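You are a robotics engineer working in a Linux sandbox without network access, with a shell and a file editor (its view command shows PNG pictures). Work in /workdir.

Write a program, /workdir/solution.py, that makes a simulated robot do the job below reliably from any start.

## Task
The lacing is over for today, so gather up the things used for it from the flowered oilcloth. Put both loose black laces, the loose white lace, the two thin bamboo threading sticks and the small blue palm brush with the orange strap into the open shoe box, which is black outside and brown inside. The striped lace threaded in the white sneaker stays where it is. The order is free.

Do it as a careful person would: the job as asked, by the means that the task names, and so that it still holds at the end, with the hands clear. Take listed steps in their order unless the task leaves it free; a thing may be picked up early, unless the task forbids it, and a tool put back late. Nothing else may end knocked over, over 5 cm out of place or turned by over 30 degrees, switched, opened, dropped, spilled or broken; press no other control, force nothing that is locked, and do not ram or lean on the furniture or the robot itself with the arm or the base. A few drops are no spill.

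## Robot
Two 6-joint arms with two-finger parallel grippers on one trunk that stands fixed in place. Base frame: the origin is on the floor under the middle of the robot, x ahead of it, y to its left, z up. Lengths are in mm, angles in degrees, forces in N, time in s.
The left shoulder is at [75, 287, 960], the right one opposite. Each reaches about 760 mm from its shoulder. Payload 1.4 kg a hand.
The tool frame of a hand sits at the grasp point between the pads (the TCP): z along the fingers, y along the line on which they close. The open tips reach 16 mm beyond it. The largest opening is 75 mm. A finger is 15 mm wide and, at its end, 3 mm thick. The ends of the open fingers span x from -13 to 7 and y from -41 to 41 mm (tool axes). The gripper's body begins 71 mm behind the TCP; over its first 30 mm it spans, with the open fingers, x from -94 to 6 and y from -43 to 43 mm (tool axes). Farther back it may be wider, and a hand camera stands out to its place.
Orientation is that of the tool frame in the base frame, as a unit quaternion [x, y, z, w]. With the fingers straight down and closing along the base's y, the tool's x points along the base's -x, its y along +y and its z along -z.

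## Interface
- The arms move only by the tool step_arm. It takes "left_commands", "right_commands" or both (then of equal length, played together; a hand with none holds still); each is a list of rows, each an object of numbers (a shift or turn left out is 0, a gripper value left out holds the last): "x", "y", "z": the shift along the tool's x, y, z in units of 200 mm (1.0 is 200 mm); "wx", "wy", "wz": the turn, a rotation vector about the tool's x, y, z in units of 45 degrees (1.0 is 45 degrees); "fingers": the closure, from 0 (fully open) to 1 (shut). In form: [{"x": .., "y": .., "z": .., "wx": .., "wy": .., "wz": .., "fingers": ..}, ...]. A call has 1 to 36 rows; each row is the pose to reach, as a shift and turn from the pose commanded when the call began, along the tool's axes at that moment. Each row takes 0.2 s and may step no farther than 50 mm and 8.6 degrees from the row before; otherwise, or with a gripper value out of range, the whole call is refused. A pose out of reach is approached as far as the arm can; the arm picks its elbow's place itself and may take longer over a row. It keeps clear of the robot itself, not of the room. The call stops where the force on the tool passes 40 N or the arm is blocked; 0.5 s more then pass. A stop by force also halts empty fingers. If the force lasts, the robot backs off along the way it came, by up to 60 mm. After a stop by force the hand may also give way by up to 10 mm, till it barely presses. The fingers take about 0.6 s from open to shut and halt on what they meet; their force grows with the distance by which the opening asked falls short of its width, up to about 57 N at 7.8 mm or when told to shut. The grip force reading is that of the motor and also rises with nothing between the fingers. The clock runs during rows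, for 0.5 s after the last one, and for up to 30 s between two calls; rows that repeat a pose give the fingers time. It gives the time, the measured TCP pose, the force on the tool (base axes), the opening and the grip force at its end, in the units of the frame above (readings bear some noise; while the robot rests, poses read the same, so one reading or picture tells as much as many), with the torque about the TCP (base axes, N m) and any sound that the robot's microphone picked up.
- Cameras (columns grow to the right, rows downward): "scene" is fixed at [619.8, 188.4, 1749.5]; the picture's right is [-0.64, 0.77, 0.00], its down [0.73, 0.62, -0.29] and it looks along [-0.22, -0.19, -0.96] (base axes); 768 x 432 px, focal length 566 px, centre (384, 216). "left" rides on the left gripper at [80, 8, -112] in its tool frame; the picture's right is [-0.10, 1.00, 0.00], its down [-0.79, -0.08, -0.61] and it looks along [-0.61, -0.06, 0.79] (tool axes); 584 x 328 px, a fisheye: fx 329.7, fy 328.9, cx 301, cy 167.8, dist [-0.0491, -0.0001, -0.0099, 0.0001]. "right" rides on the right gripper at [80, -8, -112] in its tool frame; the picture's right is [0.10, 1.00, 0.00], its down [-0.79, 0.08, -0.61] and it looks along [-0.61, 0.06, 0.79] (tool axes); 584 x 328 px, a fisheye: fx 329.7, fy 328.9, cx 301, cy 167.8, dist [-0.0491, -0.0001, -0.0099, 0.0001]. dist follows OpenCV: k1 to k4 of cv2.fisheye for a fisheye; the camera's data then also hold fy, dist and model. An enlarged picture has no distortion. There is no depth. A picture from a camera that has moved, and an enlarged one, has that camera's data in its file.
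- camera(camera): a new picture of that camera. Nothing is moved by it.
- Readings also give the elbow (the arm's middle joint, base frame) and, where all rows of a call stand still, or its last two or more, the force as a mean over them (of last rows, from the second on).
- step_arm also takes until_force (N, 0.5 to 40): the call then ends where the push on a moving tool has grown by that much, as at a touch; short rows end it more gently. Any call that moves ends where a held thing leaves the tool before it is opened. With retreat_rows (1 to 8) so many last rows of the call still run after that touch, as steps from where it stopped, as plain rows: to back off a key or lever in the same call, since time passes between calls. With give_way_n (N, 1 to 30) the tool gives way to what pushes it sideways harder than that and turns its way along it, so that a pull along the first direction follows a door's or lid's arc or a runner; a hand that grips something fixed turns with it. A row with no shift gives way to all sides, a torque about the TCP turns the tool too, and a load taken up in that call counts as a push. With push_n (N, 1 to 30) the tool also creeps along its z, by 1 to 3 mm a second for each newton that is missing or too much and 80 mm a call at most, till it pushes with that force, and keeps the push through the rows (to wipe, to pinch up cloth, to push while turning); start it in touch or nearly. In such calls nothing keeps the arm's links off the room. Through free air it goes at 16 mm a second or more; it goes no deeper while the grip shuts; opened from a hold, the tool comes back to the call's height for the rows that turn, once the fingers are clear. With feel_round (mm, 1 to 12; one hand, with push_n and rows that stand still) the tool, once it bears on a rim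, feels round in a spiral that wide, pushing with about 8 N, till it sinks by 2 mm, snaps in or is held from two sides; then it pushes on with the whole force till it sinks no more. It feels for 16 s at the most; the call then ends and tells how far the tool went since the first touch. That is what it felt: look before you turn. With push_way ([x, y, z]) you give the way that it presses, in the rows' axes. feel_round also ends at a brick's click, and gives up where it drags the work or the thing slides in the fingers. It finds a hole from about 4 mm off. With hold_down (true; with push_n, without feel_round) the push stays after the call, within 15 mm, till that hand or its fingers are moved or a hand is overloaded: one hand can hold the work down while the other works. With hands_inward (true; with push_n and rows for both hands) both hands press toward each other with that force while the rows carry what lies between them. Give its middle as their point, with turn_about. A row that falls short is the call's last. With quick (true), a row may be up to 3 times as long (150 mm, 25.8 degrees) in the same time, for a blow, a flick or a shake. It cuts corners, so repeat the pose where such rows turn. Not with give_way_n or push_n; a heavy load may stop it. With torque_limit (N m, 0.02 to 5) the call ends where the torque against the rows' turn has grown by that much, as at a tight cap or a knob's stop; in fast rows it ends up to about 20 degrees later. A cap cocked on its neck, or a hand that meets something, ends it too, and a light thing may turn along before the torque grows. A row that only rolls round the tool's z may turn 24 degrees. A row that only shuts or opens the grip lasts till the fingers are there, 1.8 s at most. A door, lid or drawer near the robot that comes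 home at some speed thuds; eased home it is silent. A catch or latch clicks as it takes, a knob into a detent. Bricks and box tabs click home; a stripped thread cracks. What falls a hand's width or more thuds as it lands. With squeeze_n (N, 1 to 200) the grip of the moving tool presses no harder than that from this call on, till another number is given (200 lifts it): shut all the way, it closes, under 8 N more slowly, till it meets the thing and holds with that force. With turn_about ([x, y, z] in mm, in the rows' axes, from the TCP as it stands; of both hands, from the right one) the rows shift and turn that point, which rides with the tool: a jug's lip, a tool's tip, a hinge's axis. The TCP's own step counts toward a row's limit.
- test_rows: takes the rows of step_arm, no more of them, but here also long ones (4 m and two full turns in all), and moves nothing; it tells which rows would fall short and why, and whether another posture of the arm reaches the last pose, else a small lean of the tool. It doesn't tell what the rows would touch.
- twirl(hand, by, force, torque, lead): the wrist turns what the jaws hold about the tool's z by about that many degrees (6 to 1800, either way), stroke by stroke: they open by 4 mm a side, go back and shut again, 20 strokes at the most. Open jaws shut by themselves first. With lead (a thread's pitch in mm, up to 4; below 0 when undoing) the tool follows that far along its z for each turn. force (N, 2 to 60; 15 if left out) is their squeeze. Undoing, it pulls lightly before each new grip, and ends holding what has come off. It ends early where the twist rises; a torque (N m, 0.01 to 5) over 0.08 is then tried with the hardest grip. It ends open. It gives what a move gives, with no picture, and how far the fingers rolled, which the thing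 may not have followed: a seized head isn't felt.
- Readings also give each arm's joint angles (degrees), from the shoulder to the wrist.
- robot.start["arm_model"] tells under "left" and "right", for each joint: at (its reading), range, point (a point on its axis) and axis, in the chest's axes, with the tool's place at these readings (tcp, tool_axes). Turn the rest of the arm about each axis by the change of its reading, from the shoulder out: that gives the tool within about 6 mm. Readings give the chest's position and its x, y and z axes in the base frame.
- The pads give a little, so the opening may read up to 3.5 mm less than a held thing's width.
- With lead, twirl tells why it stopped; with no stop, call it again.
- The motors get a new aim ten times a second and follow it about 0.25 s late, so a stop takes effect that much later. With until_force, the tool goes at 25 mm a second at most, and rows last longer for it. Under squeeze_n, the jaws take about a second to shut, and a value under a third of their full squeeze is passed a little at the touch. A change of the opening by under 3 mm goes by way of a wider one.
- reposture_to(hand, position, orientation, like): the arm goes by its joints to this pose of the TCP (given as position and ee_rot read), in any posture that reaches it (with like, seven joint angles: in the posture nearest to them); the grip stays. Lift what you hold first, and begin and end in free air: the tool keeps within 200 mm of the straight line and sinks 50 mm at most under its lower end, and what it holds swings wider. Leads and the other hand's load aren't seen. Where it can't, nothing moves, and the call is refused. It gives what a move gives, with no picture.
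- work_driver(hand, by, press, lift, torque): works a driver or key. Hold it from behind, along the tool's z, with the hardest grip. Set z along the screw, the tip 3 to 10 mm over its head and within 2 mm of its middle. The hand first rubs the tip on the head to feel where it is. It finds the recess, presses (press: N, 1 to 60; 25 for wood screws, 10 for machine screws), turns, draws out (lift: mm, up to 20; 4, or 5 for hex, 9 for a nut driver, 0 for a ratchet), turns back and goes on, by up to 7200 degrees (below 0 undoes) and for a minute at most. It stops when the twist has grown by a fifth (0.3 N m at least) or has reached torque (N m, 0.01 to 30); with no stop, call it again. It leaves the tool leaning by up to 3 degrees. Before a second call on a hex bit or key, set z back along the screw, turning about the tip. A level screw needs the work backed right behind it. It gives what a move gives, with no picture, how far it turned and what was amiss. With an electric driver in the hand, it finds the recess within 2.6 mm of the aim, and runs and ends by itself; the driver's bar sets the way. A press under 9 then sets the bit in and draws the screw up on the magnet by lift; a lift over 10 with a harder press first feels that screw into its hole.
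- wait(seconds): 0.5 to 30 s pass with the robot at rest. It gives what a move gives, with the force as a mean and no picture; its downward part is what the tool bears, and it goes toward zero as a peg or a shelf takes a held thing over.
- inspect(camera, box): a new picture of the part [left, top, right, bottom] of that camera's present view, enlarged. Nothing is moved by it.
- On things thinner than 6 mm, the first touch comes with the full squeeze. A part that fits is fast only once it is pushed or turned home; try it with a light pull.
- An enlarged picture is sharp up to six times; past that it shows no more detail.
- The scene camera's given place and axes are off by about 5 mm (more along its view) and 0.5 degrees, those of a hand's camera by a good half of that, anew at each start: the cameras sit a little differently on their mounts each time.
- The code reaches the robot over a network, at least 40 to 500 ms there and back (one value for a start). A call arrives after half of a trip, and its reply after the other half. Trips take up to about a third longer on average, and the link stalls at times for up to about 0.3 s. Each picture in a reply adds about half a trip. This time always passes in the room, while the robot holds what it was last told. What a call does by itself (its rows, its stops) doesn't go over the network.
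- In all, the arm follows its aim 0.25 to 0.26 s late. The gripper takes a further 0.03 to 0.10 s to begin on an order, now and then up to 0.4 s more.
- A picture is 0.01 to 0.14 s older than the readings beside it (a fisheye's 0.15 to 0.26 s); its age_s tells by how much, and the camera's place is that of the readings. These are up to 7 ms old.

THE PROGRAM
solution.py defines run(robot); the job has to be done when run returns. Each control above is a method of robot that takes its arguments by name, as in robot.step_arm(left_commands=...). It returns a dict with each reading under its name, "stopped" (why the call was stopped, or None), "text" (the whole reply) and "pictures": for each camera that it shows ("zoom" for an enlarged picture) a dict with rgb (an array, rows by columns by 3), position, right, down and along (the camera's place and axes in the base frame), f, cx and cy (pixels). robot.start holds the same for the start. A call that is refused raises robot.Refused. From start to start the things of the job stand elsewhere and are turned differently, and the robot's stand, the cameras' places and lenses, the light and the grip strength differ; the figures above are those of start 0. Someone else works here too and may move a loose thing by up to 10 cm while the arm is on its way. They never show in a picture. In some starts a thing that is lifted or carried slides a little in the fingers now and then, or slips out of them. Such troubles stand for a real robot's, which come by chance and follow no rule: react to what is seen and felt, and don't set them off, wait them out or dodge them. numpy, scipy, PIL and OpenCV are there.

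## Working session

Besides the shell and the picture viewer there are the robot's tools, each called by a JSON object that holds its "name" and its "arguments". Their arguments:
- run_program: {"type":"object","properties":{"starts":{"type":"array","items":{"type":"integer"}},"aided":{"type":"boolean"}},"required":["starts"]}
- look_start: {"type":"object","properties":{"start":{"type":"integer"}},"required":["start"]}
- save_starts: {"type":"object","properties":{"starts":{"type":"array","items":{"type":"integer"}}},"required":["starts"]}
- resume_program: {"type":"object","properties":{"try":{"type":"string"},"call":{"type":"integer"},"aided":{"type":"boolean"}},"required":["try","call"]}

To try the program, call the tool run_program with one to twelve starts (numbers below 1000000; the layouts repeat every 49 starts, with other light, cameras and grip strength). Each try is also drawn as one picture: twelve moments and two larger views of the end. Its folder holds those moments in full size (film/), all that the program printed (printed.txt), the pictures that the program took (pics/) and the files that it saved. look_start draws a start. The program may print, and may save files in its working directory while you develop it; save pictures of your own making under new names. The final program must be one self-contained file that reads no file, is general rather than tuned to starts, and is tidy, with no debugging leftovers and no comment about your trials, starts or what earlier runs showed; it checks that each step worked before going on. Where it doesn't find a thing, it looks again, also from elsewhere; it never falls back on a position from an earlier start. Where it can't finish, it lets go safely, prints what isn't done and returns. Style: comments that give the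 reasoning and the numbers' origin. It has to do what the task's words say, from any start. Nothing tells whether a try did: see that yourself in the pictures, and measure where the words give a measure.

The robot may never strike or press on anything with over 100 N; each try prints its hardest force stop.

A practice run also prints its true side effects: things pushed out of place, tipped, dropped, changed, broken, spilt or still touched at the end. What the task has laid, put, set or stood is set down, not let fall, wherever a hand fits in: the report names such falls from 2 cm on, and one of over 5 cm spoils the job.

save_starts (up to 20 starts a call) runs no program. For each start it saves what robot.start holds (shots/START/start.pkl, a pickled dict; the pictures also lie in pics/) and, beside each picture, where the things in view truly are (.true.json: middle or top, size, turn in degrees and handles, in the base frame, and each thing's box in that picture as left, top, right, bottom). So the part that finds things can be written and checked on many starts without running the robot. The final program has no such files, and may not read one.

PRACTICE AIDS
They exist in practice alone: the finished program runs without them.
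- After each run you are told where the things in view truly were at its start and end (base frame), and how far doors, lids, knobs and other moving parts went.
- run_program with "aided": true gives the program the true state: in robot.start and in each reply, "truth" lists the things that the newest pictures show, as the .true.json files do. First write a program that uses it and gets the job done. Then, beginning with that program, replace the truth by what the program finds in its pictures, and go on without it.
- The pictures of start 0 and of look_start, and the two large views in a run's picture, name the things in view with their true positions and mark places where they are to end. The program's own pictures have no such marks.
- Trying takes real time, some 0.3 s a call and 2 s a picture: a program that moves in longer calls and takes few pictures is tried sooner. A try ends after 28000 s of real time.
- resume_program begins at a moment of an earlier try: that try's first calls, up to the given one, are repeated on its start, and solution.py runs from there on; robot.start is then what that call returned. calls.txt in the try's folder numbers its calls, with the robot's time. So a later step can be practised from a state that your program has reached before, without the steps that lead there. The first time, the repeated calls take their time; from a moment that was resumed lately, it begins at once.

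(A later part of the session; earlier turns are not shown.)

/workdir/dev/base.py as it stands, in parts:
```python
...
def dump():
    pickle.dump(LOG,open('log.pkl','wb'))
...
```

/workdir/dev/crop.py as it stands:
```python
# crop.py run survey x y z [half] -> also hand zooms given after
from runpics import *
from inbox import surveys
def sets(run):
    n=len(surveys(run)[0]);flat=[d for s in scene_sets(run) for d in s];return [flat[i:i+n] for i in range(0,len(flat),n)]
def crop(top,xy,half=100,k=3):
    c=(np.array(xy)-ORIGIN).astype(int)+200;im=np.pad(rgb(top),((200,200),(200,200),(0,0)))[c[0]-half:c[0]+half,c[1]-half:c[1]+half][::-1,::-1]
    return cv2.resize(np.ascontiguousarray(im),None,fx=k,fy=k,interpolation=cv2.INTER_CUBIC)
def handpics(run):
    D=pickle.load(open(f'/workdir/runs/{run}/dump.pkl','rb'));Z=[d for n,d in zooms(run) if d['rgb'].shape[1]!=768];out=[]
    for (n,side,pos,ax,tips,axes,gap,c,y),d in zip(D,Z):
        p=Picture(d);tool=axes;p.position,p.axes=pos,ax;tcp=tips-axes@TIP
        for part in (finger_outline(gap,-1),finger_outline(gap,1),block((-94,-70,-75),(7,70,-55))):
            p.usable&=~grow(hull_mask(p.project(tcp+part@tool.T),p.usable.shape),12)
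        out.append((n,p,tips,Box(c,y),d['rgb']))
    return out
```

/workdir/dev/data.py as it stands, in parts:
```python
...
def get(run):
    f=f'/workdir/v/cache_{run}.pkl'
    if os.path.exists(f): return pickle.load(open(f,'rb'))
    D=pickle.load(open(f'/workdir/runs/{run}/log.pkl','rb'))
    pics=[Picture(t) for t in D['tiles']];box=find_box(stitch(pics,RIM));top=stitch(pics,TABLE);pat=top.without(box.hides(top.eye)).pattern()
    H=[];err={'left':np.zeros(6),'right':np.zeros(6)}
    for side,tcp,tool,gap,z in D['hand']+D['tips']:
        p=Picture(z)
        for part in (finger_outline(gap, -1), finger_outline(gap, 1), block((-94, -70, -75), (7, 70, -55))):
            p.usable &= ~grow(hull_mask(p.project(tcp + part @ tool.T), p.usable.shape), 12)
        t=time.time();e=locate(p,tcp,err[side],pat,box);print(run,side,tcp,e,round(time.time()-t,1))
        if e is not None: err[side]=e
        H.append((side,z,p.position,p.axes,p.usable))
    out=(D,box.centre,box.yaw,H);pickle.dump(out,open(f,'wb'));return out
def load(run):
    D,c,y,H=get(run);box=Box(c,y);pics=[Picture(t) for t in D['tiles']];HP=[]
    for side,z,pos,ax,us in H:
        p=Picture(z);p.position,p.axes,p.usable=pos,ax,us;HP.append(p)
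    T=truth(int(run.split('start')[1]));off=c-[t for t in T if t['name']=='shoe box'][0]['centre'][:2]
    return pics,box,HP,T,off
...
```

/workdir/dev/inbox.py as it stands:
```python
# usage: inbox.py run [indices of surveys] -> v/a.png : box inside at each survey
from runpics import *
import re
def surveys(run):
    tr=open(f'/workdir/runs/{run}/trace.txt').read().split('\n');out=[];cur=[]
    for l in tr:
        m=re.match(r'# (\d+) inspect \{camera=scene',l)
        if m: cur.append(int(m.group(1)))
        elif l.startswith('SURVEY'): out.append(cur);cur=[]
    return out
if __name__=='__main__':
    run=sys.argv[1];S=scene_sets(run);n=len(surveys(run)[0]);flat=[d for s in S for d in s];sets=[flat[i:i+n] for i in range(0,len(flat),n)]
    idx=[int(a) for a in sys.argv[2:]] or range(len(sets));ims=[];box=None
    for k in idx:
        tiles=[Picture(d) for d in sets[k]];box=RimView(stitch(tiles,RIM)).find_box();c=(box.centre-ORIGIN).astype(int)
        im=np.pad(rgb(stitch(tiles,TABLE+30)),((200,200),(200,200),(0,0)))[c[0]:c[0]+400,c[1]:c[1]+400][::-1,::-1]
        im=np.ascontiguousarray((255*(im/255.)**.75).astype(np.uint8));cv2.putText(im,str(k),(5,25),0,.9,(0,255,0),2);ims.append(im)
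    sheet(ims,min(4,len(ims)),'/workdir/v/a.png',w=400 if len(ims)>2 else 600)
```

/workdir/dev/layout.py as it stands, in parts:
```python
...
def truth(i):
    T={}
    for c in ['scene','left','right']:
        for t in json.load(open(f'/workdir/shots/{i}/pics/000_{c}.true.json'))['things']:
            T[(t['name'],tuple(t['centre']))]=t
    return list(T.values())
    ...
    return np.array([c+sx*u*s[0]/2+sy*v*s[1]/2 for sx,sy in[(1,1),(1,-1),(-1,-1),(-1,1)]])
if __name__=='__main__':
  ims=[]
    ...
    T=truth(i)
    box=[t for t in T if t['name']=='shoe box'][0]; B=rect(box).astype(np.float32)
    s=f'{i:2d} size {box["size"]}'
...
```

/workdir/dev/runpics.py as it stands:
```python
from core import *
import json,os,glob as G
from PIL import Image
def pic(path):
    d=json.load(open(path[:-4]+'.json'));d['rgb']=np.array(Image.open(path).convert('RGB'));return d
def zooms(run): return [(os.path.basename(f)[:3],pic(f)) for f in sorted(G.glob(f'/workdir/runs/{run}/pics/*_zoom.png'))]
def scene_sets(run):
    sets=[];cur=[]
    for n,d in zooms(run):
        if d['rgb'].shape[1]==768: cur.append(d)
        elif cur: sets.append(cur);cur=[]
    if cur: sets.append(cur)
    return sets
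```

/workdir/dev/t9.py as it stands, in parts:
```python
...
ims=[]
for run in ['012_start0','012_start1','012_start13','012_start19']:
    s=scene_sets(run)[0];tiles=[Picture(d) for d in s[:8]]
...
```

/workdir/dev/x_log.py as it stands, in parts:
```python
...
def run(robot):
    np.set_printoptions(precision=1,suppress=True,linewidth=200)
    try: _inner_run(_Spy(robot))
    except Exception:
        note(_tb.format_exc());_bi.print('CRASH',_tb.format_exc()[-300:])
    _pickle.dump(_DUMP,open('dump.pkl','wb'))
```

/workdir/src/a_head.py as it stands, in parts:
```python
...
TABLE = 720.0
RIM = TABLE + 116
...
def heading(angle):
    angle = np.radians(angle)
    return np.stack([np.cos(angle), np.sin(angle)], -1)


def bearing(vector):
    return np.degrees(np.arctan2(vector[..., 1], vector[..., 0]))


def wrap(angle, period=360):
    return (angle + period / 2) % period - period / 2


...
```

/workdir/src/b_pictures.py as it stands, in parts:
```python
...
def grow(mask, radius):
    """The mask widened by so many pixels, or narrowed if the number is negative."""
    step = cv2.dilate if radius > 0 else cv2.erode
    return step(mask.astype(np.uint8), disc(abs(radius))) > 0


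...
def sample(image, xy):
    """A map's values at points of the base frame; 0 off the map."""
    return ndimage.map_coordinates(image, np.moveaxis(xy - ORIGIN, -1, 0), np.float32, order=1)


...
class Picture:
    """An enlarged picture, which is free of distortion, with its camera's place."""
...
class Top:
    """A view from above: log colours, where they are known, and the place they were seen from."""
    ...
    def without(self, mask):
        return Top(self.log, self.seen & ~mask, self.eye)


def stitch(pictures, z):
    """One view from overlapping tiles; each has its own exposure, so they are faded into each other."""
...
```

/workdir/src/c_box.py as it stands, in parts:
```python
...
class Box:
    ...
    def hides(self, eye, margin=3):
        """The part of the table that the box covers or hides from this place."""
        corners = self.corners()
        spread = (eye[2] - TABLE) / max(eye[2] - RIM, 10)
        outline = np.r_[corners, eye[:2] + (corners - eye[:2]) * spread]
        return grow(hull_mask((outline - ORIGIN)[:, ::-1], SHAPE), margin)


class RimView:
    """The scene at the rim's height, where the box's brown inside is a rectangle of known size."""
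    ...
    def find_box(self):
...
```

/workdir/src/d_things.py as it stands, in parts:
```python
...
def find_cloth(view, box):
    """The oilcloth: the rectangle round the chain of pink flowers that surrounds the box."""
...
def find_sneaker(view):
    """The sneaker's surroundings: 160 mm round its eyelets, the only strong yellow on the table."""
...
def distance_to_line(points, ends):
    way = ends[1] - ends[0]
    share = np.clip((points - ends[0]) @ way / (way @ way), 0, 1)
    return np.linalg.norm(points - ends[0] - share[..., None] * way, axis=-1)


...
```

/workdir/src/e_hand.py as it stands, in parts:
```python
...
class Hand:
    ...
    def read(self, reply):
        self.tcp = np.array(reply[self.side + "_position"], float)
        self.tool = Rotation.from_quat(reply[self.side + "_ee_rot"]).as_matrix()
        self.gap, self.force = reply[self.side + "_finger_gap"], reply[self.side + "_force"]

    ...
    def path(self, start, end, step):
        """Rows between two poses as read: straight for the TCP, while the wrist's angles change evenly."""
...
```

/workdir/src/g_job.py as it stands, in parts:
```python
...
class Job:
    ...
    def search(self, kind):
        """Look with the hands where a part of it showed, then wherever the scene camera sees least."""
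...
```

View /workdir/v/a.png

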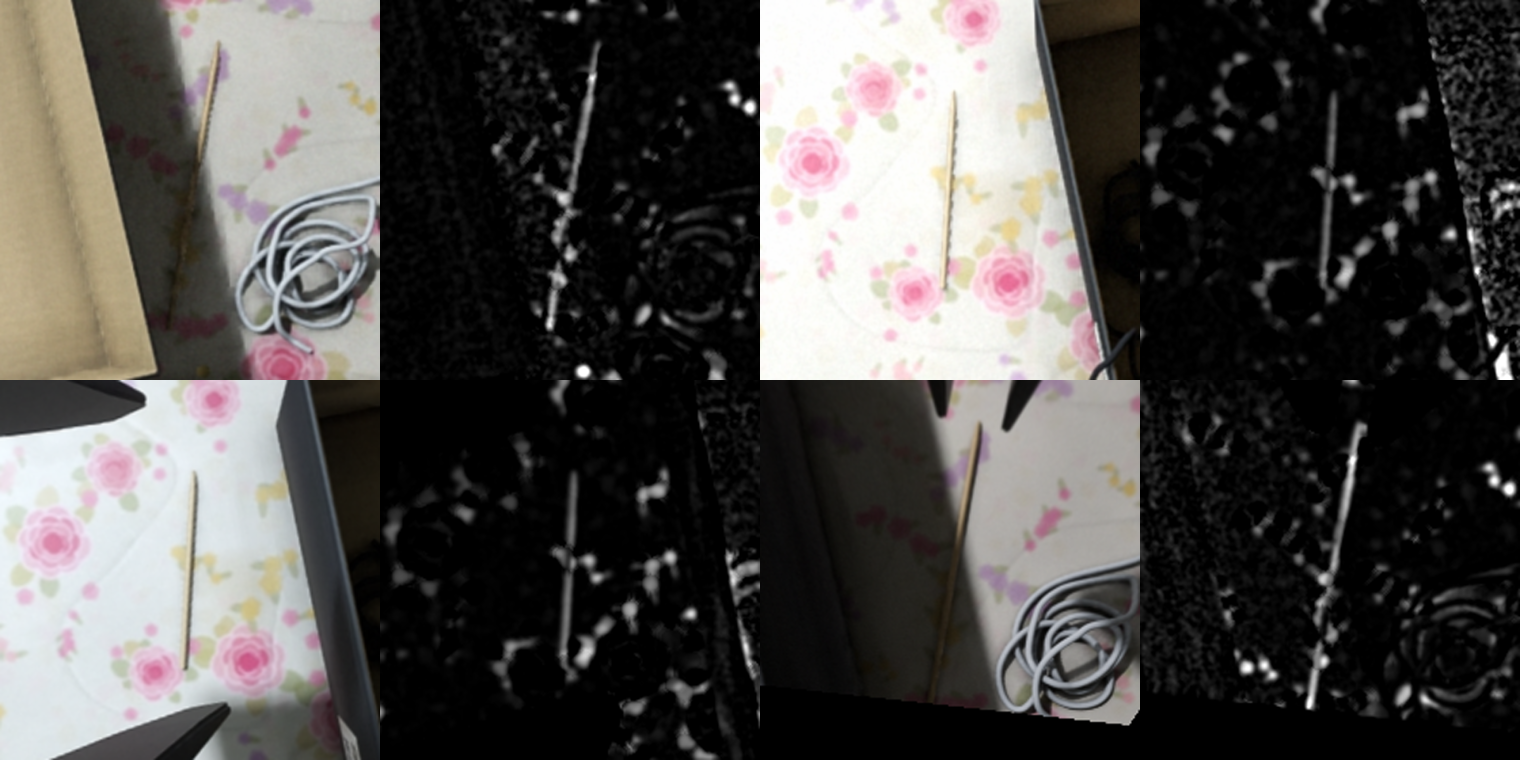

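```bash
cd /workdir/dev && cat > stickset.py <<'E'
# cache of views (yellow, seen) with true sticks, from the runs' first surveys and early hand pictures
from crop import *
from layout import truth
import glob as G
def make(run):
    f=f'/workdir/v/ss_{run}.pkl'
    if os.path.exists(f): return pickle.load(open(f,'rb'))
    i=int(run.split('start')[1]);T=truth(i%49)
    if run.startswith('008'):
        D=pickle.load(open(f'/workdir/runs/{run}/log.pkl','rb'));tiles=[Picture(t) for t in D['tiles']];HP=[]
        c=f'/workdir/v/cache_{run}.pkl'
        if os.path.exists(c):
            import data;HP=data.load(run)[2][:4]
    else:
        tr=open(f'/workdir/runs/{run}/trace.txt').read()
        n=len(re.findall('inspect {camera=scene',tr[:tr.index('  things')]));tiles=[Picture(d) for d in scene_sets(run)[0][:n]]
        cut=re.search(r'FETCH bamboo.*?# (\d+) [^\n]*\n  down',tr,re.S);last=int(cut.group(1)) if cut else 999
        mv=re.search(r'# (\d+) [^\n]*\n[^#]*SETBACK the bamboo stick has been moved',tr)
        if mv: last=min(last,int(mv.group(1))-30)
        HP=[h[1] for h in handpics(run) if h[0]<last and h[2][2]>860][:8]
    box=RimView(stitch(tiles,RIM)).find_box();v=stitch(tiles,TABLE).without(box.hides(tiles[0].position));cloth=find_cloth(v,box);sn=find_sneaker(v.without(~cloth))
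    off=box.centre-[t for t in T if t['name']=='shoe box'][0]['centre'][:2]
    st=[np.array(t['centre'][:2])+off+np.outer([-.5,.5],heading(t['yaw']))*t['size'][0] for t in T if 'stick' in t['name']]
    out=[]
    for k,P in enumerate([tiles]+[[p] for p in HP]):
        v=stitch(P,TABLE+2).without(box.hides(P[0].position)|~grow(cloth,40)|grow(sn,-90))
        out.append((f'{run}/{k}',np.clip(np.exp(v.log)-10,0,255).astype(np.float16),v.seen,st,cloth))
    pickle.dump(out,open(f,'wb'));return out
import re
def runs():
    return [os.path.basename(r) for r in sorted(G.glob('/workdir/runs/0*')) if os.path.basename(r)[:3] in ('008','014','015') and not r.endswith(('008_start2','008_start3','008_start16','008_start30')) or os.path.basename(r) in('012_start1','012_start13','013_start19','013_start23')]
def views(rs=None):
    for r in rs or runs():
        for name,im,seen,st,cloth in make(r): yield name,Top(np.log(im.astype(np.float32)+10),seen,None),st,cloth
def evaluate(find,verbose=True):
    tot=dict(ok=0,miss=0,length=0,false=0,falsewhole=0);t0=time.time();n=0
    for name,v,st,cloth in views():
        F=[s for s in find(v) if sample(cloth,s.middle[None])[0]>0];used=set();n+=1
        for e in st:
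            pts=np.linspace(e[0],e[1],60);L=np.linalg.norm(e[1]-e[0]);vis=(sample(grow(v.seen,-3),pts)>.9).mean()*L
            m=[k for k,s in enumerate(F) if distance_to_line(s.middle,e)<9 and abs(wrap(s.yaw-bearing(e[1]-e[0]),180))<6];used|=set(m)
            if vis<85: continue
            if not m: tot['miss']+=1;verbose and print('MISS',name,e.mean(0),round(L),round(vis))
            elif abs(F[m[0]].length-vis)>14+(vis<L-3)*8: tot['length']+=1;verbose and print('LEN',name,e.mean(0),round(L),round(vis),round(F[m[0]].length),F[m[0]].whole)
            else: tot['ok']+=1
        for k,s in enumerate(F):
            if k not in used: tot['falsewhole' if s.whole else 'false']+=1;verbose and print('FALSE',name,s.middle,round(s.length),round(float(s.score),2),s.whole)
    print(tot,n,'views',round((time.time()-t0)/n,2),'s')
if __name__=='__main__': evaluate(find_sticks)
E
time python3 stickset.py 2>&1 | tail -40
```

```text
FALSE 008_start1/1 [353.6 231.5] 67 0.81 False
FALSE 008_start24/0 [ 412.6 -395.6] 60 0.91 False
FALSE 008_start24/2 [389.3  93.2] 66 0.79 False
FALSE 008_start4/1 [359.  287.7] 68 0.92 False
LEN 008_start4/3 [ 445.5 -191.9] 170 170 114 True
FALSE 008_start7/1 [405.5 298.5] 62 0.82 False
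LEN 008_start9/1 [378.5 111.5] 115 115 98 False
FALSE 012_start1/5 [353.5 230. ] 66 0.81 False
MISS 013_start19/5 [315.9 185.2] 115 115
MISS 013_start23/8 [391.1 106. ] 115 105
MISS 014_start0/0 [ 517.7 -223.6] 170 170
FALSE 014_start0/3 [409.4 288.5] 61 0.81 False
LEN 014_start11/0 [ 471.2 -141.8] 170 170 120 True
MISS 014_start11/0 [549.2 197.2] 115 115
LEN 014_start11/1 [ 471.2 -141.8] 170 159 120 True
FALSE 014_start2/0 [435.1 134.3] 60 0.76 False
FALSE 014_start2/4 [352.2 274.5] 65 0.86 False
LEN 014_start4/1 [ 445.8 -192.6] 170 128 83 False
LEN 014_start4/3 [ 445.8 -192.6] 170 133 104 False
FALSE 014_start4/5 [472.6 234. ] 74 0.86 False
LEN 014_start4/6 [ 445.8 -192.6] 170 170 118 True
LEN 014_start4/8 [ 445.8 -192.6] 170 159 118 True
LEN 014_start6/0 [ 455.7 -188.8] 170 170 142 False
LEN 014_start6/1 [ 455.7 -188.8] 170 144 120 False
FALSE 014_start6/5 [294.8 217.5] 64 0.95 False
{'ok': 72, 'miss': 4, 'length': 10, 'false': 11, 'falsewhole': 0} 114 views 0.98 s
real	1m51.751s
user	1m56.937s
sys	0m3.907s
```

```bash
cd /workdir && ls && ls dev src && wc -l src/*.py
```

```text
dev
pics
runs
shots
solution.py
src
start0
v
dev:
base.py
build.py
core.py
crop.py
data.py
fake.py
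geo.py
inbox.py
layout.py
loc0.py
mosaic.py
runpics.py
sheet.py
sinks.py
stickset.py
summ.sh
t1.py
t2.py
t3.py
t4.py
t5.py
t6.py
t7.py
t8.py
t9.py
x_collect.py
x_exp1.py
x_exp2.py
x_log.py

src:
a_head.py
b_pictures.py
c_box.py
d_things.py
e_hand.py
f_plans.py
g_job.py
   70 src/a_head.py
  152 src/b_pictures.py
   70 src/c_box.py
  298 src/d_things.py
  239 src/e_hand.py
  127 src/f_plans.py
  312 src/g_job.py
 1268 total
```

```bash
cd /workdir && cat src/a_head.py src/b_pictures.py
```

```text
"""Gather the laces, the threading sticks and the palm brush into the shoe box.

The scene camera gives a map of the oilcloth, and all places are reckoned in that map. The
arms' readings are off by millimetres and degrees, so before each grasp the hand's camera is
located against the cloth's flowers, and the thing is found anew in that same picture.
Lengths are in mm and angles in degrees.
"""
import cv2
import numpy as np
from scipy import ndimage
from scipy.optimize import least_squares, minimize
from scipy.spatial.transform import Rotation

# The sizes of the furniture and of the things, as measured on them.
TABLE = 720.0
RIM = TABLE + 116
BOX_HALF = np.array([155.5, 95.5])
WALL = 3.0
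BRUSH_SIZE = (82.0, 50.0, 29.0)
STICK_LENGTHS = (170.0, 115.0)
CORD = 4.0  # the thickness of a stick, and nearly that of a lace

# The map has a pixel a millimetre, rows along x and columns along y, and covers the arms' reach.
ORIGIN = np.array([170.0, -480.0])
SHAPE = (680, 960)
GRID = np.dstack(np.indices(SHAPE)).astype(np.float32) + ORIGIN.astype(np.float32)

# Heights of the fingertips: just clear of the rim, and clear of it even with the worst reading (25 mm off).
CLEAR = RIM + 35
TRAVEL = RIM + 65

OPENING = 75.0
TIP = np.array([1.0, 0.0, 16.0])  # the middle of the fingers' ends in the tool frame
CAMERA = np.array([80.0, 0.0, -112.0])
UP = np.array([0.0, 0.0, 1.0])
DOWN = np.diag([-1.0, 1.0, -1.0])  # the tool's axes with the fingers straight down


class Setback(Exception):
    """A step did not work; the job goes on with a new look."""


def heading(angle):
    angle = np.radians(angle)
    return np.stack([np.cos(angle), np.sin(angle)], -1)


def bearing(vector):
    return np.degrees(np.arctan2(vector[..., 1], vector[..., 0]))


def wrap(angle, period=360):
    return (angle + period / 2) % period - period / 2


def at_height(xy, z):
    xy = np.asarray(xy, float)
    return np.concatenate([xy, np.broadcast_to(np.asarray(z, float)[..., None], xy.shape[:-1] + (1,))], -1)


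def combinations(*values):
    """All combinations of the values, as one flat array for each."""
    return [grid.ravel() for grid in np.meshgrid(*values, indexing="ij")]


def tool_axes(yaw, pitch, lean=0.0):
    """Fingers down, then pitched forward about the closing line, leant so that this line slopes, and yawed."""
    angles = np.stack(np.broadcast_arrays(yaw, lean, -np.asarray(pitch)), -1)
    return Rotation.from_euler("ZXY", angles, degrees=True).as_matrix() @ DOWN


# ---------------------------------------------------------------- pictures

def blur(image, sigma):
    return cv2.GaussianBlur(image.astype(np.float32), (0, 0), sigma).reshape(image.shape)


def disc(radius):
    return cv2.getStructuringElement(cv2.MORPH_ELLIPSE, (2 * radius + 1,) * 2)


def grow(mask, radius):
    """The mask widened by so many pixels, or narrowed if the number is negative."""
    step = cv2.dilate if radius > 0 else cv2.erode
    return step(mask.astype(np.uint8), disc(abs(radius))) > 0


def hull_mask(pixels, shape):
    """The convex hull of points given as (column, row)."""
    mask = np.zeros(shape, np.uint8)
    cv2.fillConvexPoly(mask, cv2.convexHull(np.clip(np.round(pixels), -9999, 9999).astype(np.int32)), 1)
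    return mask > 0


def sample(image, xy):
    """A map's values at points of the base frame; 0 off the map."""
    return ndimage.map_coordinates(image, np.moveaxis(xy - ORIGIN, -1, 0), np.float32, order=1)


def blobs(mask, least):
    """The mask's connected parts with at least so many pixels, the largest first."""
    _, labels, stats, _ = cv2.connectedComponentsWithStats(mask.astype(np.uint8))
    areas = stats[1:, cv2.CC_STAT_AREA]
    return [labels == k + 1 for k in np.argsort(-areas) if areas[k] >= least]


class Picture:
    """An enlarged picture, which is free of distortion, with its camera's place."""

    def __init__(self, data):
        # In logarithms, shade and exposure shift all channels alike; the 10 tames the grain in the dark.
        self.log = np.log(data["rgb"].astype(np.float32) + 10)
        self.usable = np.ones(self.log.shape[:2], bool)
        self.position = np.array(data["position"], float)
        self.axes = Rotation.from_matrix(np.c_[data["right"], data["down"], data["along"]]).as_matrix()
        self.lens = np.array([[data["f"], 0, data["cx"] - 0.5], [0, data["f"], data["cy"] - 0.5], [0, 0, 1]])

    def project(self, points):
        rays = (points - self.position) @ self.axes @ self.lens.T
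        return rays[..., :2] / np.maximum(rays[..., 2:], 1.0)

    def top(self, z=TABLE):
        """The picture as seen from above, true to scale for what lies at height z."""
        plane = self.axes.T @ np.c_[[0, 1, 0], [1, 0, 0], at_height(ORIGIN, z) - self.position]
        flags = cv2.INTER_LINEAR | cv2.WARP_INVERSE_MAP
        pixels_a_mm = self.lens[0, 0] / max(self.position[2] - z, 50)
        log = blur(self.log, max(0.4 * pixels_a_mm, 0.5))
        log, usable = (cv2.warpPerspective(image, self.lens @ plane, SHAPE[::-1], flags=flags)
                       for image in (log, self.usable.astype(np.float32)))
        # Beyond 60 degrees from the vertical a picture is too much foreshortened.
        offset = GRID - self.position[:2].astype(np.float32)
        steep = cv2.magnitude(offset[..., 0], offset[..., 1]) < 1.75 * (self.position[2] - z)
        ahead = offset @ self.axes[:2, 2] + (z - self.position[2]) * self.axes[2, 2] > 0
        return Top(log, (usable > 0.99) & steep & ahead, self.position.copy())


class Top:
    """A view from above: log colours, where they are known, and the place they were seen from."""

    def __init__(self, log, seen, eye):
        self.log, self.seen, self.eye = log, seen, eye
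        self.light = log.mean(2)
        self.pink = log[..., 0] - log[..., 1]
        self.yellow = log[..., 1] - log[..., 2]

    def smooth(self, image, sigma):
        return blur(image * self.seen, sigma) / (blur(self.seen, sigma) + 1e-4)

    def pattern(self):
        """The cloth's print: colour detail of 1 to 6 mm, which shade and colour cast leave alone."""
        return np.dstack([(self.smooth(c, 1) - self.smooth(c, 6)) * self.seen for c in (self.pink, self.yellow)])

    def without(self, mask):
        return Top(self.log, self.seen & ~mask, self.eye)


def stitch(pictures, z):
    """One view from overlapping tiles; each has its own exposure, so they are faded into each other."""
    total, weights = 0, 1e-6
    for picture in pictures:
        top = picture.top(z)
        weight = np.minimum(cv2.distanceTransform(top.seen.astype(np.uint8), cv2.DIST_L2, 3), 25) ** 2
        total, weights = total + top.log * weight[..., None], weights + weight
    return Top(total / weights[..., None], weights > 0.5, pictures[0].position)


def match_patches(view, pattern, reach):
    """Pairs of places: where 36 mm patches of the view seem to lie, and where the map has them."""
    own, half, found = view.pattern(), 18, []
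    whole = cv2.blur(view.seen.astype(np.float32), (2 * half + 1,) * 2) > 0.9
    edge = half + reach
    step = int(np.clip(np.sqrt(whole.sum() / 200), 8, 24))
    for i, j in np.argwhere(whole[edge:-edge:step, edge:-edge:step]) * step + edge:
        patch = own[i - half:i + half + 1, j - half:j + half + 1]
        if patch.std() < 0.006:  # bare cloth
            continue
        fit = cv2.matchTemplate(pattern[i - edge:i + edge + 1, j - edge:j + edge + 1], patch, cv2.TM_CCOEFF_NORMED)
        a, b = np.unravel_index(fit.argmax(), fit.shape)
        if fit[a, b] > 0.55 and 0 < min(a, b) and max(a, b) < 2 * reach:
            peak = [0.5 * (low - high) / (low + high - 2 * mid - 1e-9)
                    for low, mid, high in (fit[a - 1:a + 2, b], fit[a, b - 1:b + 2])]
            found.append([(i, j), (i + a - reach + peak[0], j + b - reach + peak[1])])
    return np.reshape(found, (-1, 2, 2)) + ORIGIN


def locate(picture, tcp, error, pattern, box):
    """Fit the hand's pose error (a shift, and a turn about the TCP) so that its picture falls on the map.

    Returns the error, or None if too few patches agree; the picture's camera is corrected by it, or
    by the error known before.
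    """
    position, axes, known = picture.position, picture.axes, error

    def correct(error):
        turn = Rotation.from_rotvec(error[3:], degrees=True).as_matrix()
        picture.position, picture.axes = tcp + error[:3] + turn @ (position - tcp), turn @ axes

    def misses(error):
        correct(error)
        ways = rays @ picture.axes.T
        return (picture.position + ways * (TABLE - picture.position[2]) / ways[:, 2:])[:, :2] - pairs[:, 1]

    def cost(error):
        # The weak pull to the known error settles what a small patch of cloth leaves open.
        return np.r_[misses(error).ravel(), (error - known) / [10, 10, 10, 3, 3, 3]]

    # 6 degrees at 250 mm plus both cameras' errors make up to 45 mm; each round narrows the search.
    for reach, scales in ((45, (8, 3, 1)), (10, (2, 0.7)), (4, (0.7,))):
        correct(error)
        pairs = match_patches(picture.top().without(box.hides(picture.position)), pattern, reach)
        if len(pairs) < 8:
            break
        rays = (at_height(pairs[:, 0], TABLE) - picture.position) @ picture.axes
        for scale in scales:
            error = least_squares(cost, error, loss="cauchy", f_scale=scale).x
    else:
        agree = np.linalg.norm(misses(error), axis=1) < 1.2
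        if agree.sum() >= 20 and agree.mean() > 0.5:
            return error
    correct(known)
    return None
```

```bash
cd /workdir && cat src/d_things.py
```

```text
# ---------------------------------------------------------------- the things on the cloth

def usual(view, image, size):
    """The median of the surroundings: what the bare cloth looks like there, in light or shade."""
    known = view.seen.astype(np.uint8)
    if not known.any():
        return image
    nearest = ndimage.distance_transform_edt(known[::4, ::4] == 0, return_distances=False, return_indices=True)
    small = ndimage.median_filter(cv2.blur(image, (3, 3))[::4, ::4][tuple(nearest)], size // 8 * 2 + 1)
    return cv2.resize(small, SHAPE[::-1], interpolation=cv2.INTER_LINEAR)


def find_cloth(view, box):
    """The oilcloth: the rectangle round the chain of pink flowers that surrounds the box."""
    pattern = view.pattern()
    bright = view.light > np.percentile(view.light[view.seen], 90) - 0.7
    flowers = grow(grow((pattern[..., 0] > 0.025) & (pattern[..., 1] < 0.005) & bright & grow(view.seen, -4), -1), 1)
    chain = blobs(grow(flowers, 40) | (box.outside(GRID) < 60), 1)[0]
    places = GRID[flowers & chain]
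    return ((GRID >= places.min(0) - 4) & (GRID <= places.max(0) + 4)).all(2)


def find_sneaker(view):
    """The sneaker's surroundings: 160 mm round its eyelets, the only strong yellow on the table."""
    strong = (blur(view.yellow, 0.7) > 0.8) & (np.abs(blur(view.pink, 0.7)) < 0.15) & view.seen
    strong &= view.light > usual(view, view.light, 72) - 1
    for group in blobs(grow(strong, 20), 1)[:1]:
        if len(blobs(strong & group, 10)) >= 3:
            return np.linalg.norm(GRID - GRID[strong & group].mean(0), axis=2) < 160
    return np.zeros(SHAPE, bool)


def blue_parts(view):
    """Deep blue: red is little more than half of blue."""
    return (blur(view.pink + view.yellow, 1) < -0.55) & view.seen


def orange_parts(view):
    """Strong orange: red is over twice blue, and well over green."""
    return (blur(view.pink + view.yellow, 1) > 0.75) & (blur(view.pink, 1) > 0.2) & view.seen


def brush_parts(view):
    return blue_parts(view) | orange_parts(view)


def yellow_parts(view):
    yellow = view.smooth(view.yellow, 1)
    return (cv2.morphologyEx(yellow, cv2.MORPH_TOPHAT, disc(5)) > 0.06) & view.seen


def white_cords(view):
    """White lace: thin lines that are lighter than their own shadows, and bluer than the cream cloth."""
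    pink, warm = blur(view.pink, 1), blur(view.pink + view.yellow, 1)
    # The print's lilacs are bluer too, but they are also pinker.
    cool = (usual(view, warm, 72) - warm > 0.03) & (pink - usual(view, pink, 72) < 0.015)
    raised = cv2.morphologyEx(blur(view.light, 0.7), cv2.MORPH_TOPHAT, disc(4)) > 0.12
    pale = view.light > usual(view, view.light, 72) - 0.6
    return cool & raised & pale & grow(view.seen, -4) & ~grow(blue_parts(view), 6)


def black_cords(view):
    """Black lace: lines and bundles under 19 mm wide with less than 0.4 of the light beside them, or 0.55 in shade."""
    light = np.where(view.seen, blur(view.light, 0.7), 0).astype(np.float32)
    beside = cv2.morphologyEx(light, cv2.MORPH_CLOSE, disc(9))
    dark = beside - light > np.interp(beside, [4, 5], [0.6, 0.9])
    # Shade on the cloth is warmer than the cloth, and the lace is not.
    warm = blur(view.pink + view.yellow, 1)
    return dark & view.seen & (warm < usual(view, warm, 72) + 0.2) & ~grow(blue_parts(view), 6)


def bunches(cords, least):
    """Cord pixels in groups that hang together, each of at least so many pixels, the largest first."""
    groups = [cords & blob for blob in blobs(grow(cords, 3), least)]
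    return sorted((group for group in groups if group.sum() >= least), key=np.sum, reverse=True)


def distance_to_line(points, ends):
    way = ends[1] - ends[0]
    share = np.clip((points - ends[0]) @ way / (way @ way), 0, 1)
    return np.linalg.norm(points - ends[0] - share[..., None] * way, axis=-1)


class Thing:
    """Something that goes into the box; each kind sets the figures that differ."""

    height = 3.0  # above the table, of what the cameras see of it
    slack, overlap = 3, 0.75  # it still lies there if this share of it shows within so many mm
    squeeze = 200  # the full grip
    held = (0.8, 40.0)  # what the opening may read with it between the fingers
    release = OPENING
    hang = 15.0  # how far it may reach below the fingertips
    most_lean = 12.5  # leant farther, the upper finger passes over it
    rest = 7.0  # how high over the box's floor it is let go; the located hand may be 5 mm lower than it seems
    bulk = 8.0  # what it costs to bring the fingers down on it, once it lies in the box

    def __init__(self, mask):
        self.mask, self.points = mask, GRID[mask].astype(float)
        self.middle = self.points.mean(0)

    def outline(self, grip):
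        """Points round it as it lies, from where it is gripped."""
        return cv2.convexHull(self.points.astype(np.float32))[:, 0] - grip

    def lies_in(self, view):
        """Whether the view shows it where it was found; if little of that place is in view, it is taken to."""
        place = self.mask & grow(view.seen, -6)
        return place.sum() < 0.15 * self.mask.sum() or grow(self.shows(view), self.slack)[place].mean() > self.overlap


class Brush(Thing):
    name, shows = "blue palm brush", staticmethod(brush_parts)
    height, held, most_lean, bulk = 19.0, (36.0, 66.0), 17.5, 40.0

    def __init__(self, mask):
        super().__init__(mask)
        spread, axes = np.linalg.eigh(np.cov(self.points.T))
        # An oval's length is 3.8 times its points' deviation along it.
        self.yaw, (self.width, self.length) = bearing(axes[:, 1]), 3.8 * np.sqrt(spread)
        self.whole = abs(self.length - BRUSH_SIZE[0]) < 12 and abs(self.width - BRUSH_SIZE[1]) < 9

    def grips(self, _):
        """Rows of x, y, yaw, opening and cost. It is longer than the opening, so it is taken more or less across."""
        found = []
        for shift, turn in zip(*combinations(np.arange(-20, 21, 10), np.arange(-30, 31, 10))):
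            place, side = self.middle + shift * heading(self.yaw), heading(self.yaw + turn + 90)
            # Up to the brush's height a finger is some 24 mm wide, and it needs 5 mm of room to come down.
            across = (self.points - place)[np.abs((self.points - place) @ heading(self.yaw + turn)) < 12] @ side
            if np.ptp(across) < OPENING - 10:
                middle = place + side * (across.min() + across.max()) / 2
                found.append([*middle, self.yaw + turn, OPENING, 1.2 * abs(turn) + 1.2 * abs(shift)])
        return np.reshape(found, (-1, 5))


class Stick(Thing):
    name, shows = "bamboo stick", staticmethod(yellow_parts)
    height, width, held, release, hang = CORD / 2, CORD, (0.8, 9.0), 24.0, 50.0
    bulk = 60.0  # lying on laces, it flips if a finger presses on its end

    def __init__(self, ends, score, view):
        super().__init__(distance_to_line(GRID, ends) < 1.5)
        self.ends, self.score = ends, score
        self.yaw, self.length = bearing(ends[1] - ends[0]), np.linalg.norm(ends[1] - ends[0])
        # What looks like the short stick may be the long one with an end hidden.
        ends_show = (sample(view.seen, ends + np.outer([-8, 8], heading(self.yaw))) > 0.99).all()
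        long, short = np.abs(self.length - np.array(STICK_LENGTHS)) < 14
        self.whole = long or short and ends_show

    def outline(self, grip):
        half = self.length / 2 if self.whole else STICK_LENGTHS[0] - self.length / 2
        return self.middle + np.outer([-half, half], heading(self.yaw)) - grip

    def grips(self, _):
        """It weighs so little that it can be taken off its middle, where that keeps the hand from the box."""
        return np.array([[*self.middle + shift * heading(self.yaw), self.yaw, 18, abs(shift) / 2]
                         for shift in (-24, -12, 0, 12, 24)])


class Lace(Thing):
    whole, yaw, slack, overlap, hang = True, 0.0, 6, 0.6, 150.0
    rest = 16.0  # by then most of it lies on the floor
    squeeze = 20  # a harder pinch squeezes strands out from between the pads

    def outline(self, grip):
        """Its loops droop when it is lifted, which draws them in."""
        return 0.8 * super().outline(grip)

    def grips(self, others):
        """Pinches across all strands near its middle, so that it hangs short, with the fingertips on free cloth."""
        own, ticks = blur(self.mask, 1), np.arange(-130.0, 131, 2)
        others, corners, found = grow(others & ~grow(self.mask, 4), 3), super().outline(0), []
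        for yaw in range(0, 180, 15):
            places = self.middle + ticks[:, None, None] * heading(yaw) + ticks[:, None] * heading(yaw + 90)
            cords, foreign = (cv2.blur(sample(image, places), (1, 9)) for image in (own, others))
            farthest = np.linalg.norm(places[:, :, None] - corners, axis=-1).max(-1)
            options = []
            for gap in (35, 48, 61, OPENING):
                beyond = np.abs(np.arange(-70, 71, 2)) - gap / 2
                # A strand makes two samples across. The weights are mm of hanging length.
                caught = ndimage.convolve1d(cords, (beyond < -4) / 2, mode="constant")
                missed = ndimage.convolve1d(cords, np.interp(beyond, [-7, -3, 8, 30], [0, 0.5, 0.5, 0]), mode="constant")
                fouled = ndimage.convolve1d(foreign, (beyond < 8) / 2, mode="constant")
                cost = farthest + 25 * missed + 60 * fouled - 10 * np.minimum(caught, 4) + 0.1 * gap + 999 * (caught < 1)
                options.append((cost, gap))
            for cost, gap in options:
                best = (cost == ndimage.minimum_filter(cost, 9)) & (cost < min(cost.min() + 40, 900))
                found += [[*place, yaw, gap, value] for place, value in zip(places[best], cost[best])]
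        found = np.reshape(found, (-1, 5))
        return found[np.argsort(found[:, 4])[:80]]


class WhiteLace(Lace):
    name, shows = "white lace", staticmethod(white_cords)
    height = 8.0


class BlackLace(Lace):
    name, shows = "black lace", staticmethod(black_cords)
    release = 55.0


def find_brushes(view):
    """Blue blobs of about the brush's size with the orange strap across them."""
    blue, orange, found = blue_parts(view), orange_parts(view), []
    for blob in blobs(grow(grow(blue, 10), -10), 600):
        body = grow(grow((blue | orange) & grow(blob, 3), -1), 1)
        if (body & orange).sum() > 60 and (body & blue).sum() > 300:
            found.append(Brush(hull_mask(np.argwhere(body)[:, ::-1], SHAPE)))
    return [brush for brush in found if brush.length < BRUSH_SIZE[0] + 25]


def find_white_laces(view):
    """The coil shows 1600 pixels and more; glints along edges make under 600."""
    return [WhiteLace(bunch) for bunch in bunches(white_cords(view), 900)[:1]]


def find_black_laces(view):
    """A hank shows about 3000 pixels, and the free end of the sneaker's lace under 1500."""
    laces = []
    for bunch in bunches(black_cords(view), 1600):
        points = GRID[bunch]
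        if len(points) < 4500:
            laces.append(BlackLace(bunch))
            continue
        # Two hanks that touch are parted into two compact halves, starting along their longest extent.
        way = np.linalg.eigh(np.cov(points.T))[1][:, 1]
        first = (points - points.mean(0)) @ way < 0
        for _ in range(10):
            distances = [np.linalg.norm(points - points[part].mean(0), axis=1) for part in (first, ~first)]
            first = distances[0] < distances[1]
        for part in (first, ~first):
            mask = np.zeros(SHAPE, bool)
            mask[bunch] = part
            laces.append(BlackLace(bunches(mask, 1)[0]))
    return laces


def yellow_ridge(strips):
    """For rows of yellowness across a line: 1 where it is 0.12 yellower than 5 mm to both sides."""
    beside = np.maximum(np.roll(strips, 5, -1), np.roll(strips, -5, -1))
    return np.clip((strips - beside) / 0.12, -0.3, 1)


def trace_stick(yellow, seen, middle, yaw):
    """Fit a line to the ridge near this guess and follow it to both ends; gives the ends and the ridge's strength."""
    along, across = np.arange(-180.0, 181), np.arange(-9.0, 10)
    for _ in range(3):
        way, side = heading(yaw), heading(yaw + 90)
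        places = middle + along[:, None, None] * way + across[:, None] * side
        strips = ndimage.uniform_filter1d(sample(yellow, places), 5, axis=0)
        ridge = yellow_ridge(strips)[:, 6:13] * (sample(seen, places[:, 9]) > 0.99)[:, None]
        strength = ridge[:, 2:5].max(1)
        # The stick is the stretch with the greatest sum of what the ridge has above 0.4.
        total = np.r_[0, np.cumsum(strength - 0.4)]
        last = np.argmax(total - np.minimum.accumulate(total))
        first = np.argmin(total[:last + 1])
        if last - first < 40:
            return None, 0
        weights = np.maximum(strips[first:last, 6:13] - strips[first:last, 6:13].mean(1, keepdims=True), 0) + 1e-6
        offsets = weights @ across[6:13] / weights.sum(1)
        slope, shift = np.polyfit(along[first:last], offsets, 1, w=np.maximum(strength[first:last], 0.01))
        ends = np.array([middle + s * way + (shift + slope * s) * side for s in along[[first, last - 1]]])
        middle, yaw = ends.mean(0), bearing(ends[1] - ends[0])
    return ends, strength[first:last].mean()


def find_sticks(view):
    """Straight yellow lines of 60 mm and more; the print's yellow leaves are shorter than 35 mm."""
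    if view.seen.sum() < 500:
        return []
    yellow = view.smooth(view.yellow, 1)
    yellow = np.where(view.seen, yellow, view.smooth(view.yellow, 4)).astype(np.float32)
    places = GRID[view.seen]
    centre = (places.min(0) + places.max(0)) / 2
    half = int(np.linalg.norm(np.ptp(places, axis=0)) / 2) + 1
    both, guesses = np.dstack([yellow, view.seen.astype(np.float32)]), []
    for yaw in range(0, 180, 3):
        way, side = heading(yaw), heading(yaw + 90)
        corner = centre - half * (way + side)
        turned = cv2.warpAffine(both, np.c_[side, 2 * way, corner - ORIGIN][::-1], (2 * half, half),
                                flags=cv2.INTER_LINEAR | cv2.WARP_INVERSE_MAP)
        ridge = yellow_ridge(cv2.blur(turned[..., 0], (1, 3))) * (turned[..., 1] > 0.99)
        score = cv2.blur(ridge, (1, 35))
        peaks = (score > 0.5) & (score == cv2.dilate(score, np.ones((31, 11))))
        guesses += [(score[i, j], corner + 2 * i * way + j * side, yaw) for i, j in np.argwhere(peaks)]
    sticks = []
    for _, middle, yaw in sorted(guesses, key=lambda guess: -guess[0]):
        if any(distance_to_line(middle, stick.ends) < 8 for stick in sticks):
            continue
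        ends, score = trace_stick(yellow, view.seen, middle, yaw)
        if score > 0.75 and 60 < np.linalg.norm(ends[1] - ends[0]) < STICK_LENGTHS[0] + 25:
            stick = Stick(ends, score, view)
            # Leaves in line with the end of a real stick make a false one that shares this end.
            if all((distance_to_line(stick.points, other.ends) < 4).mean() < 0.2 for other in sticks):
                sticks.append(stick)
    return sticks
```

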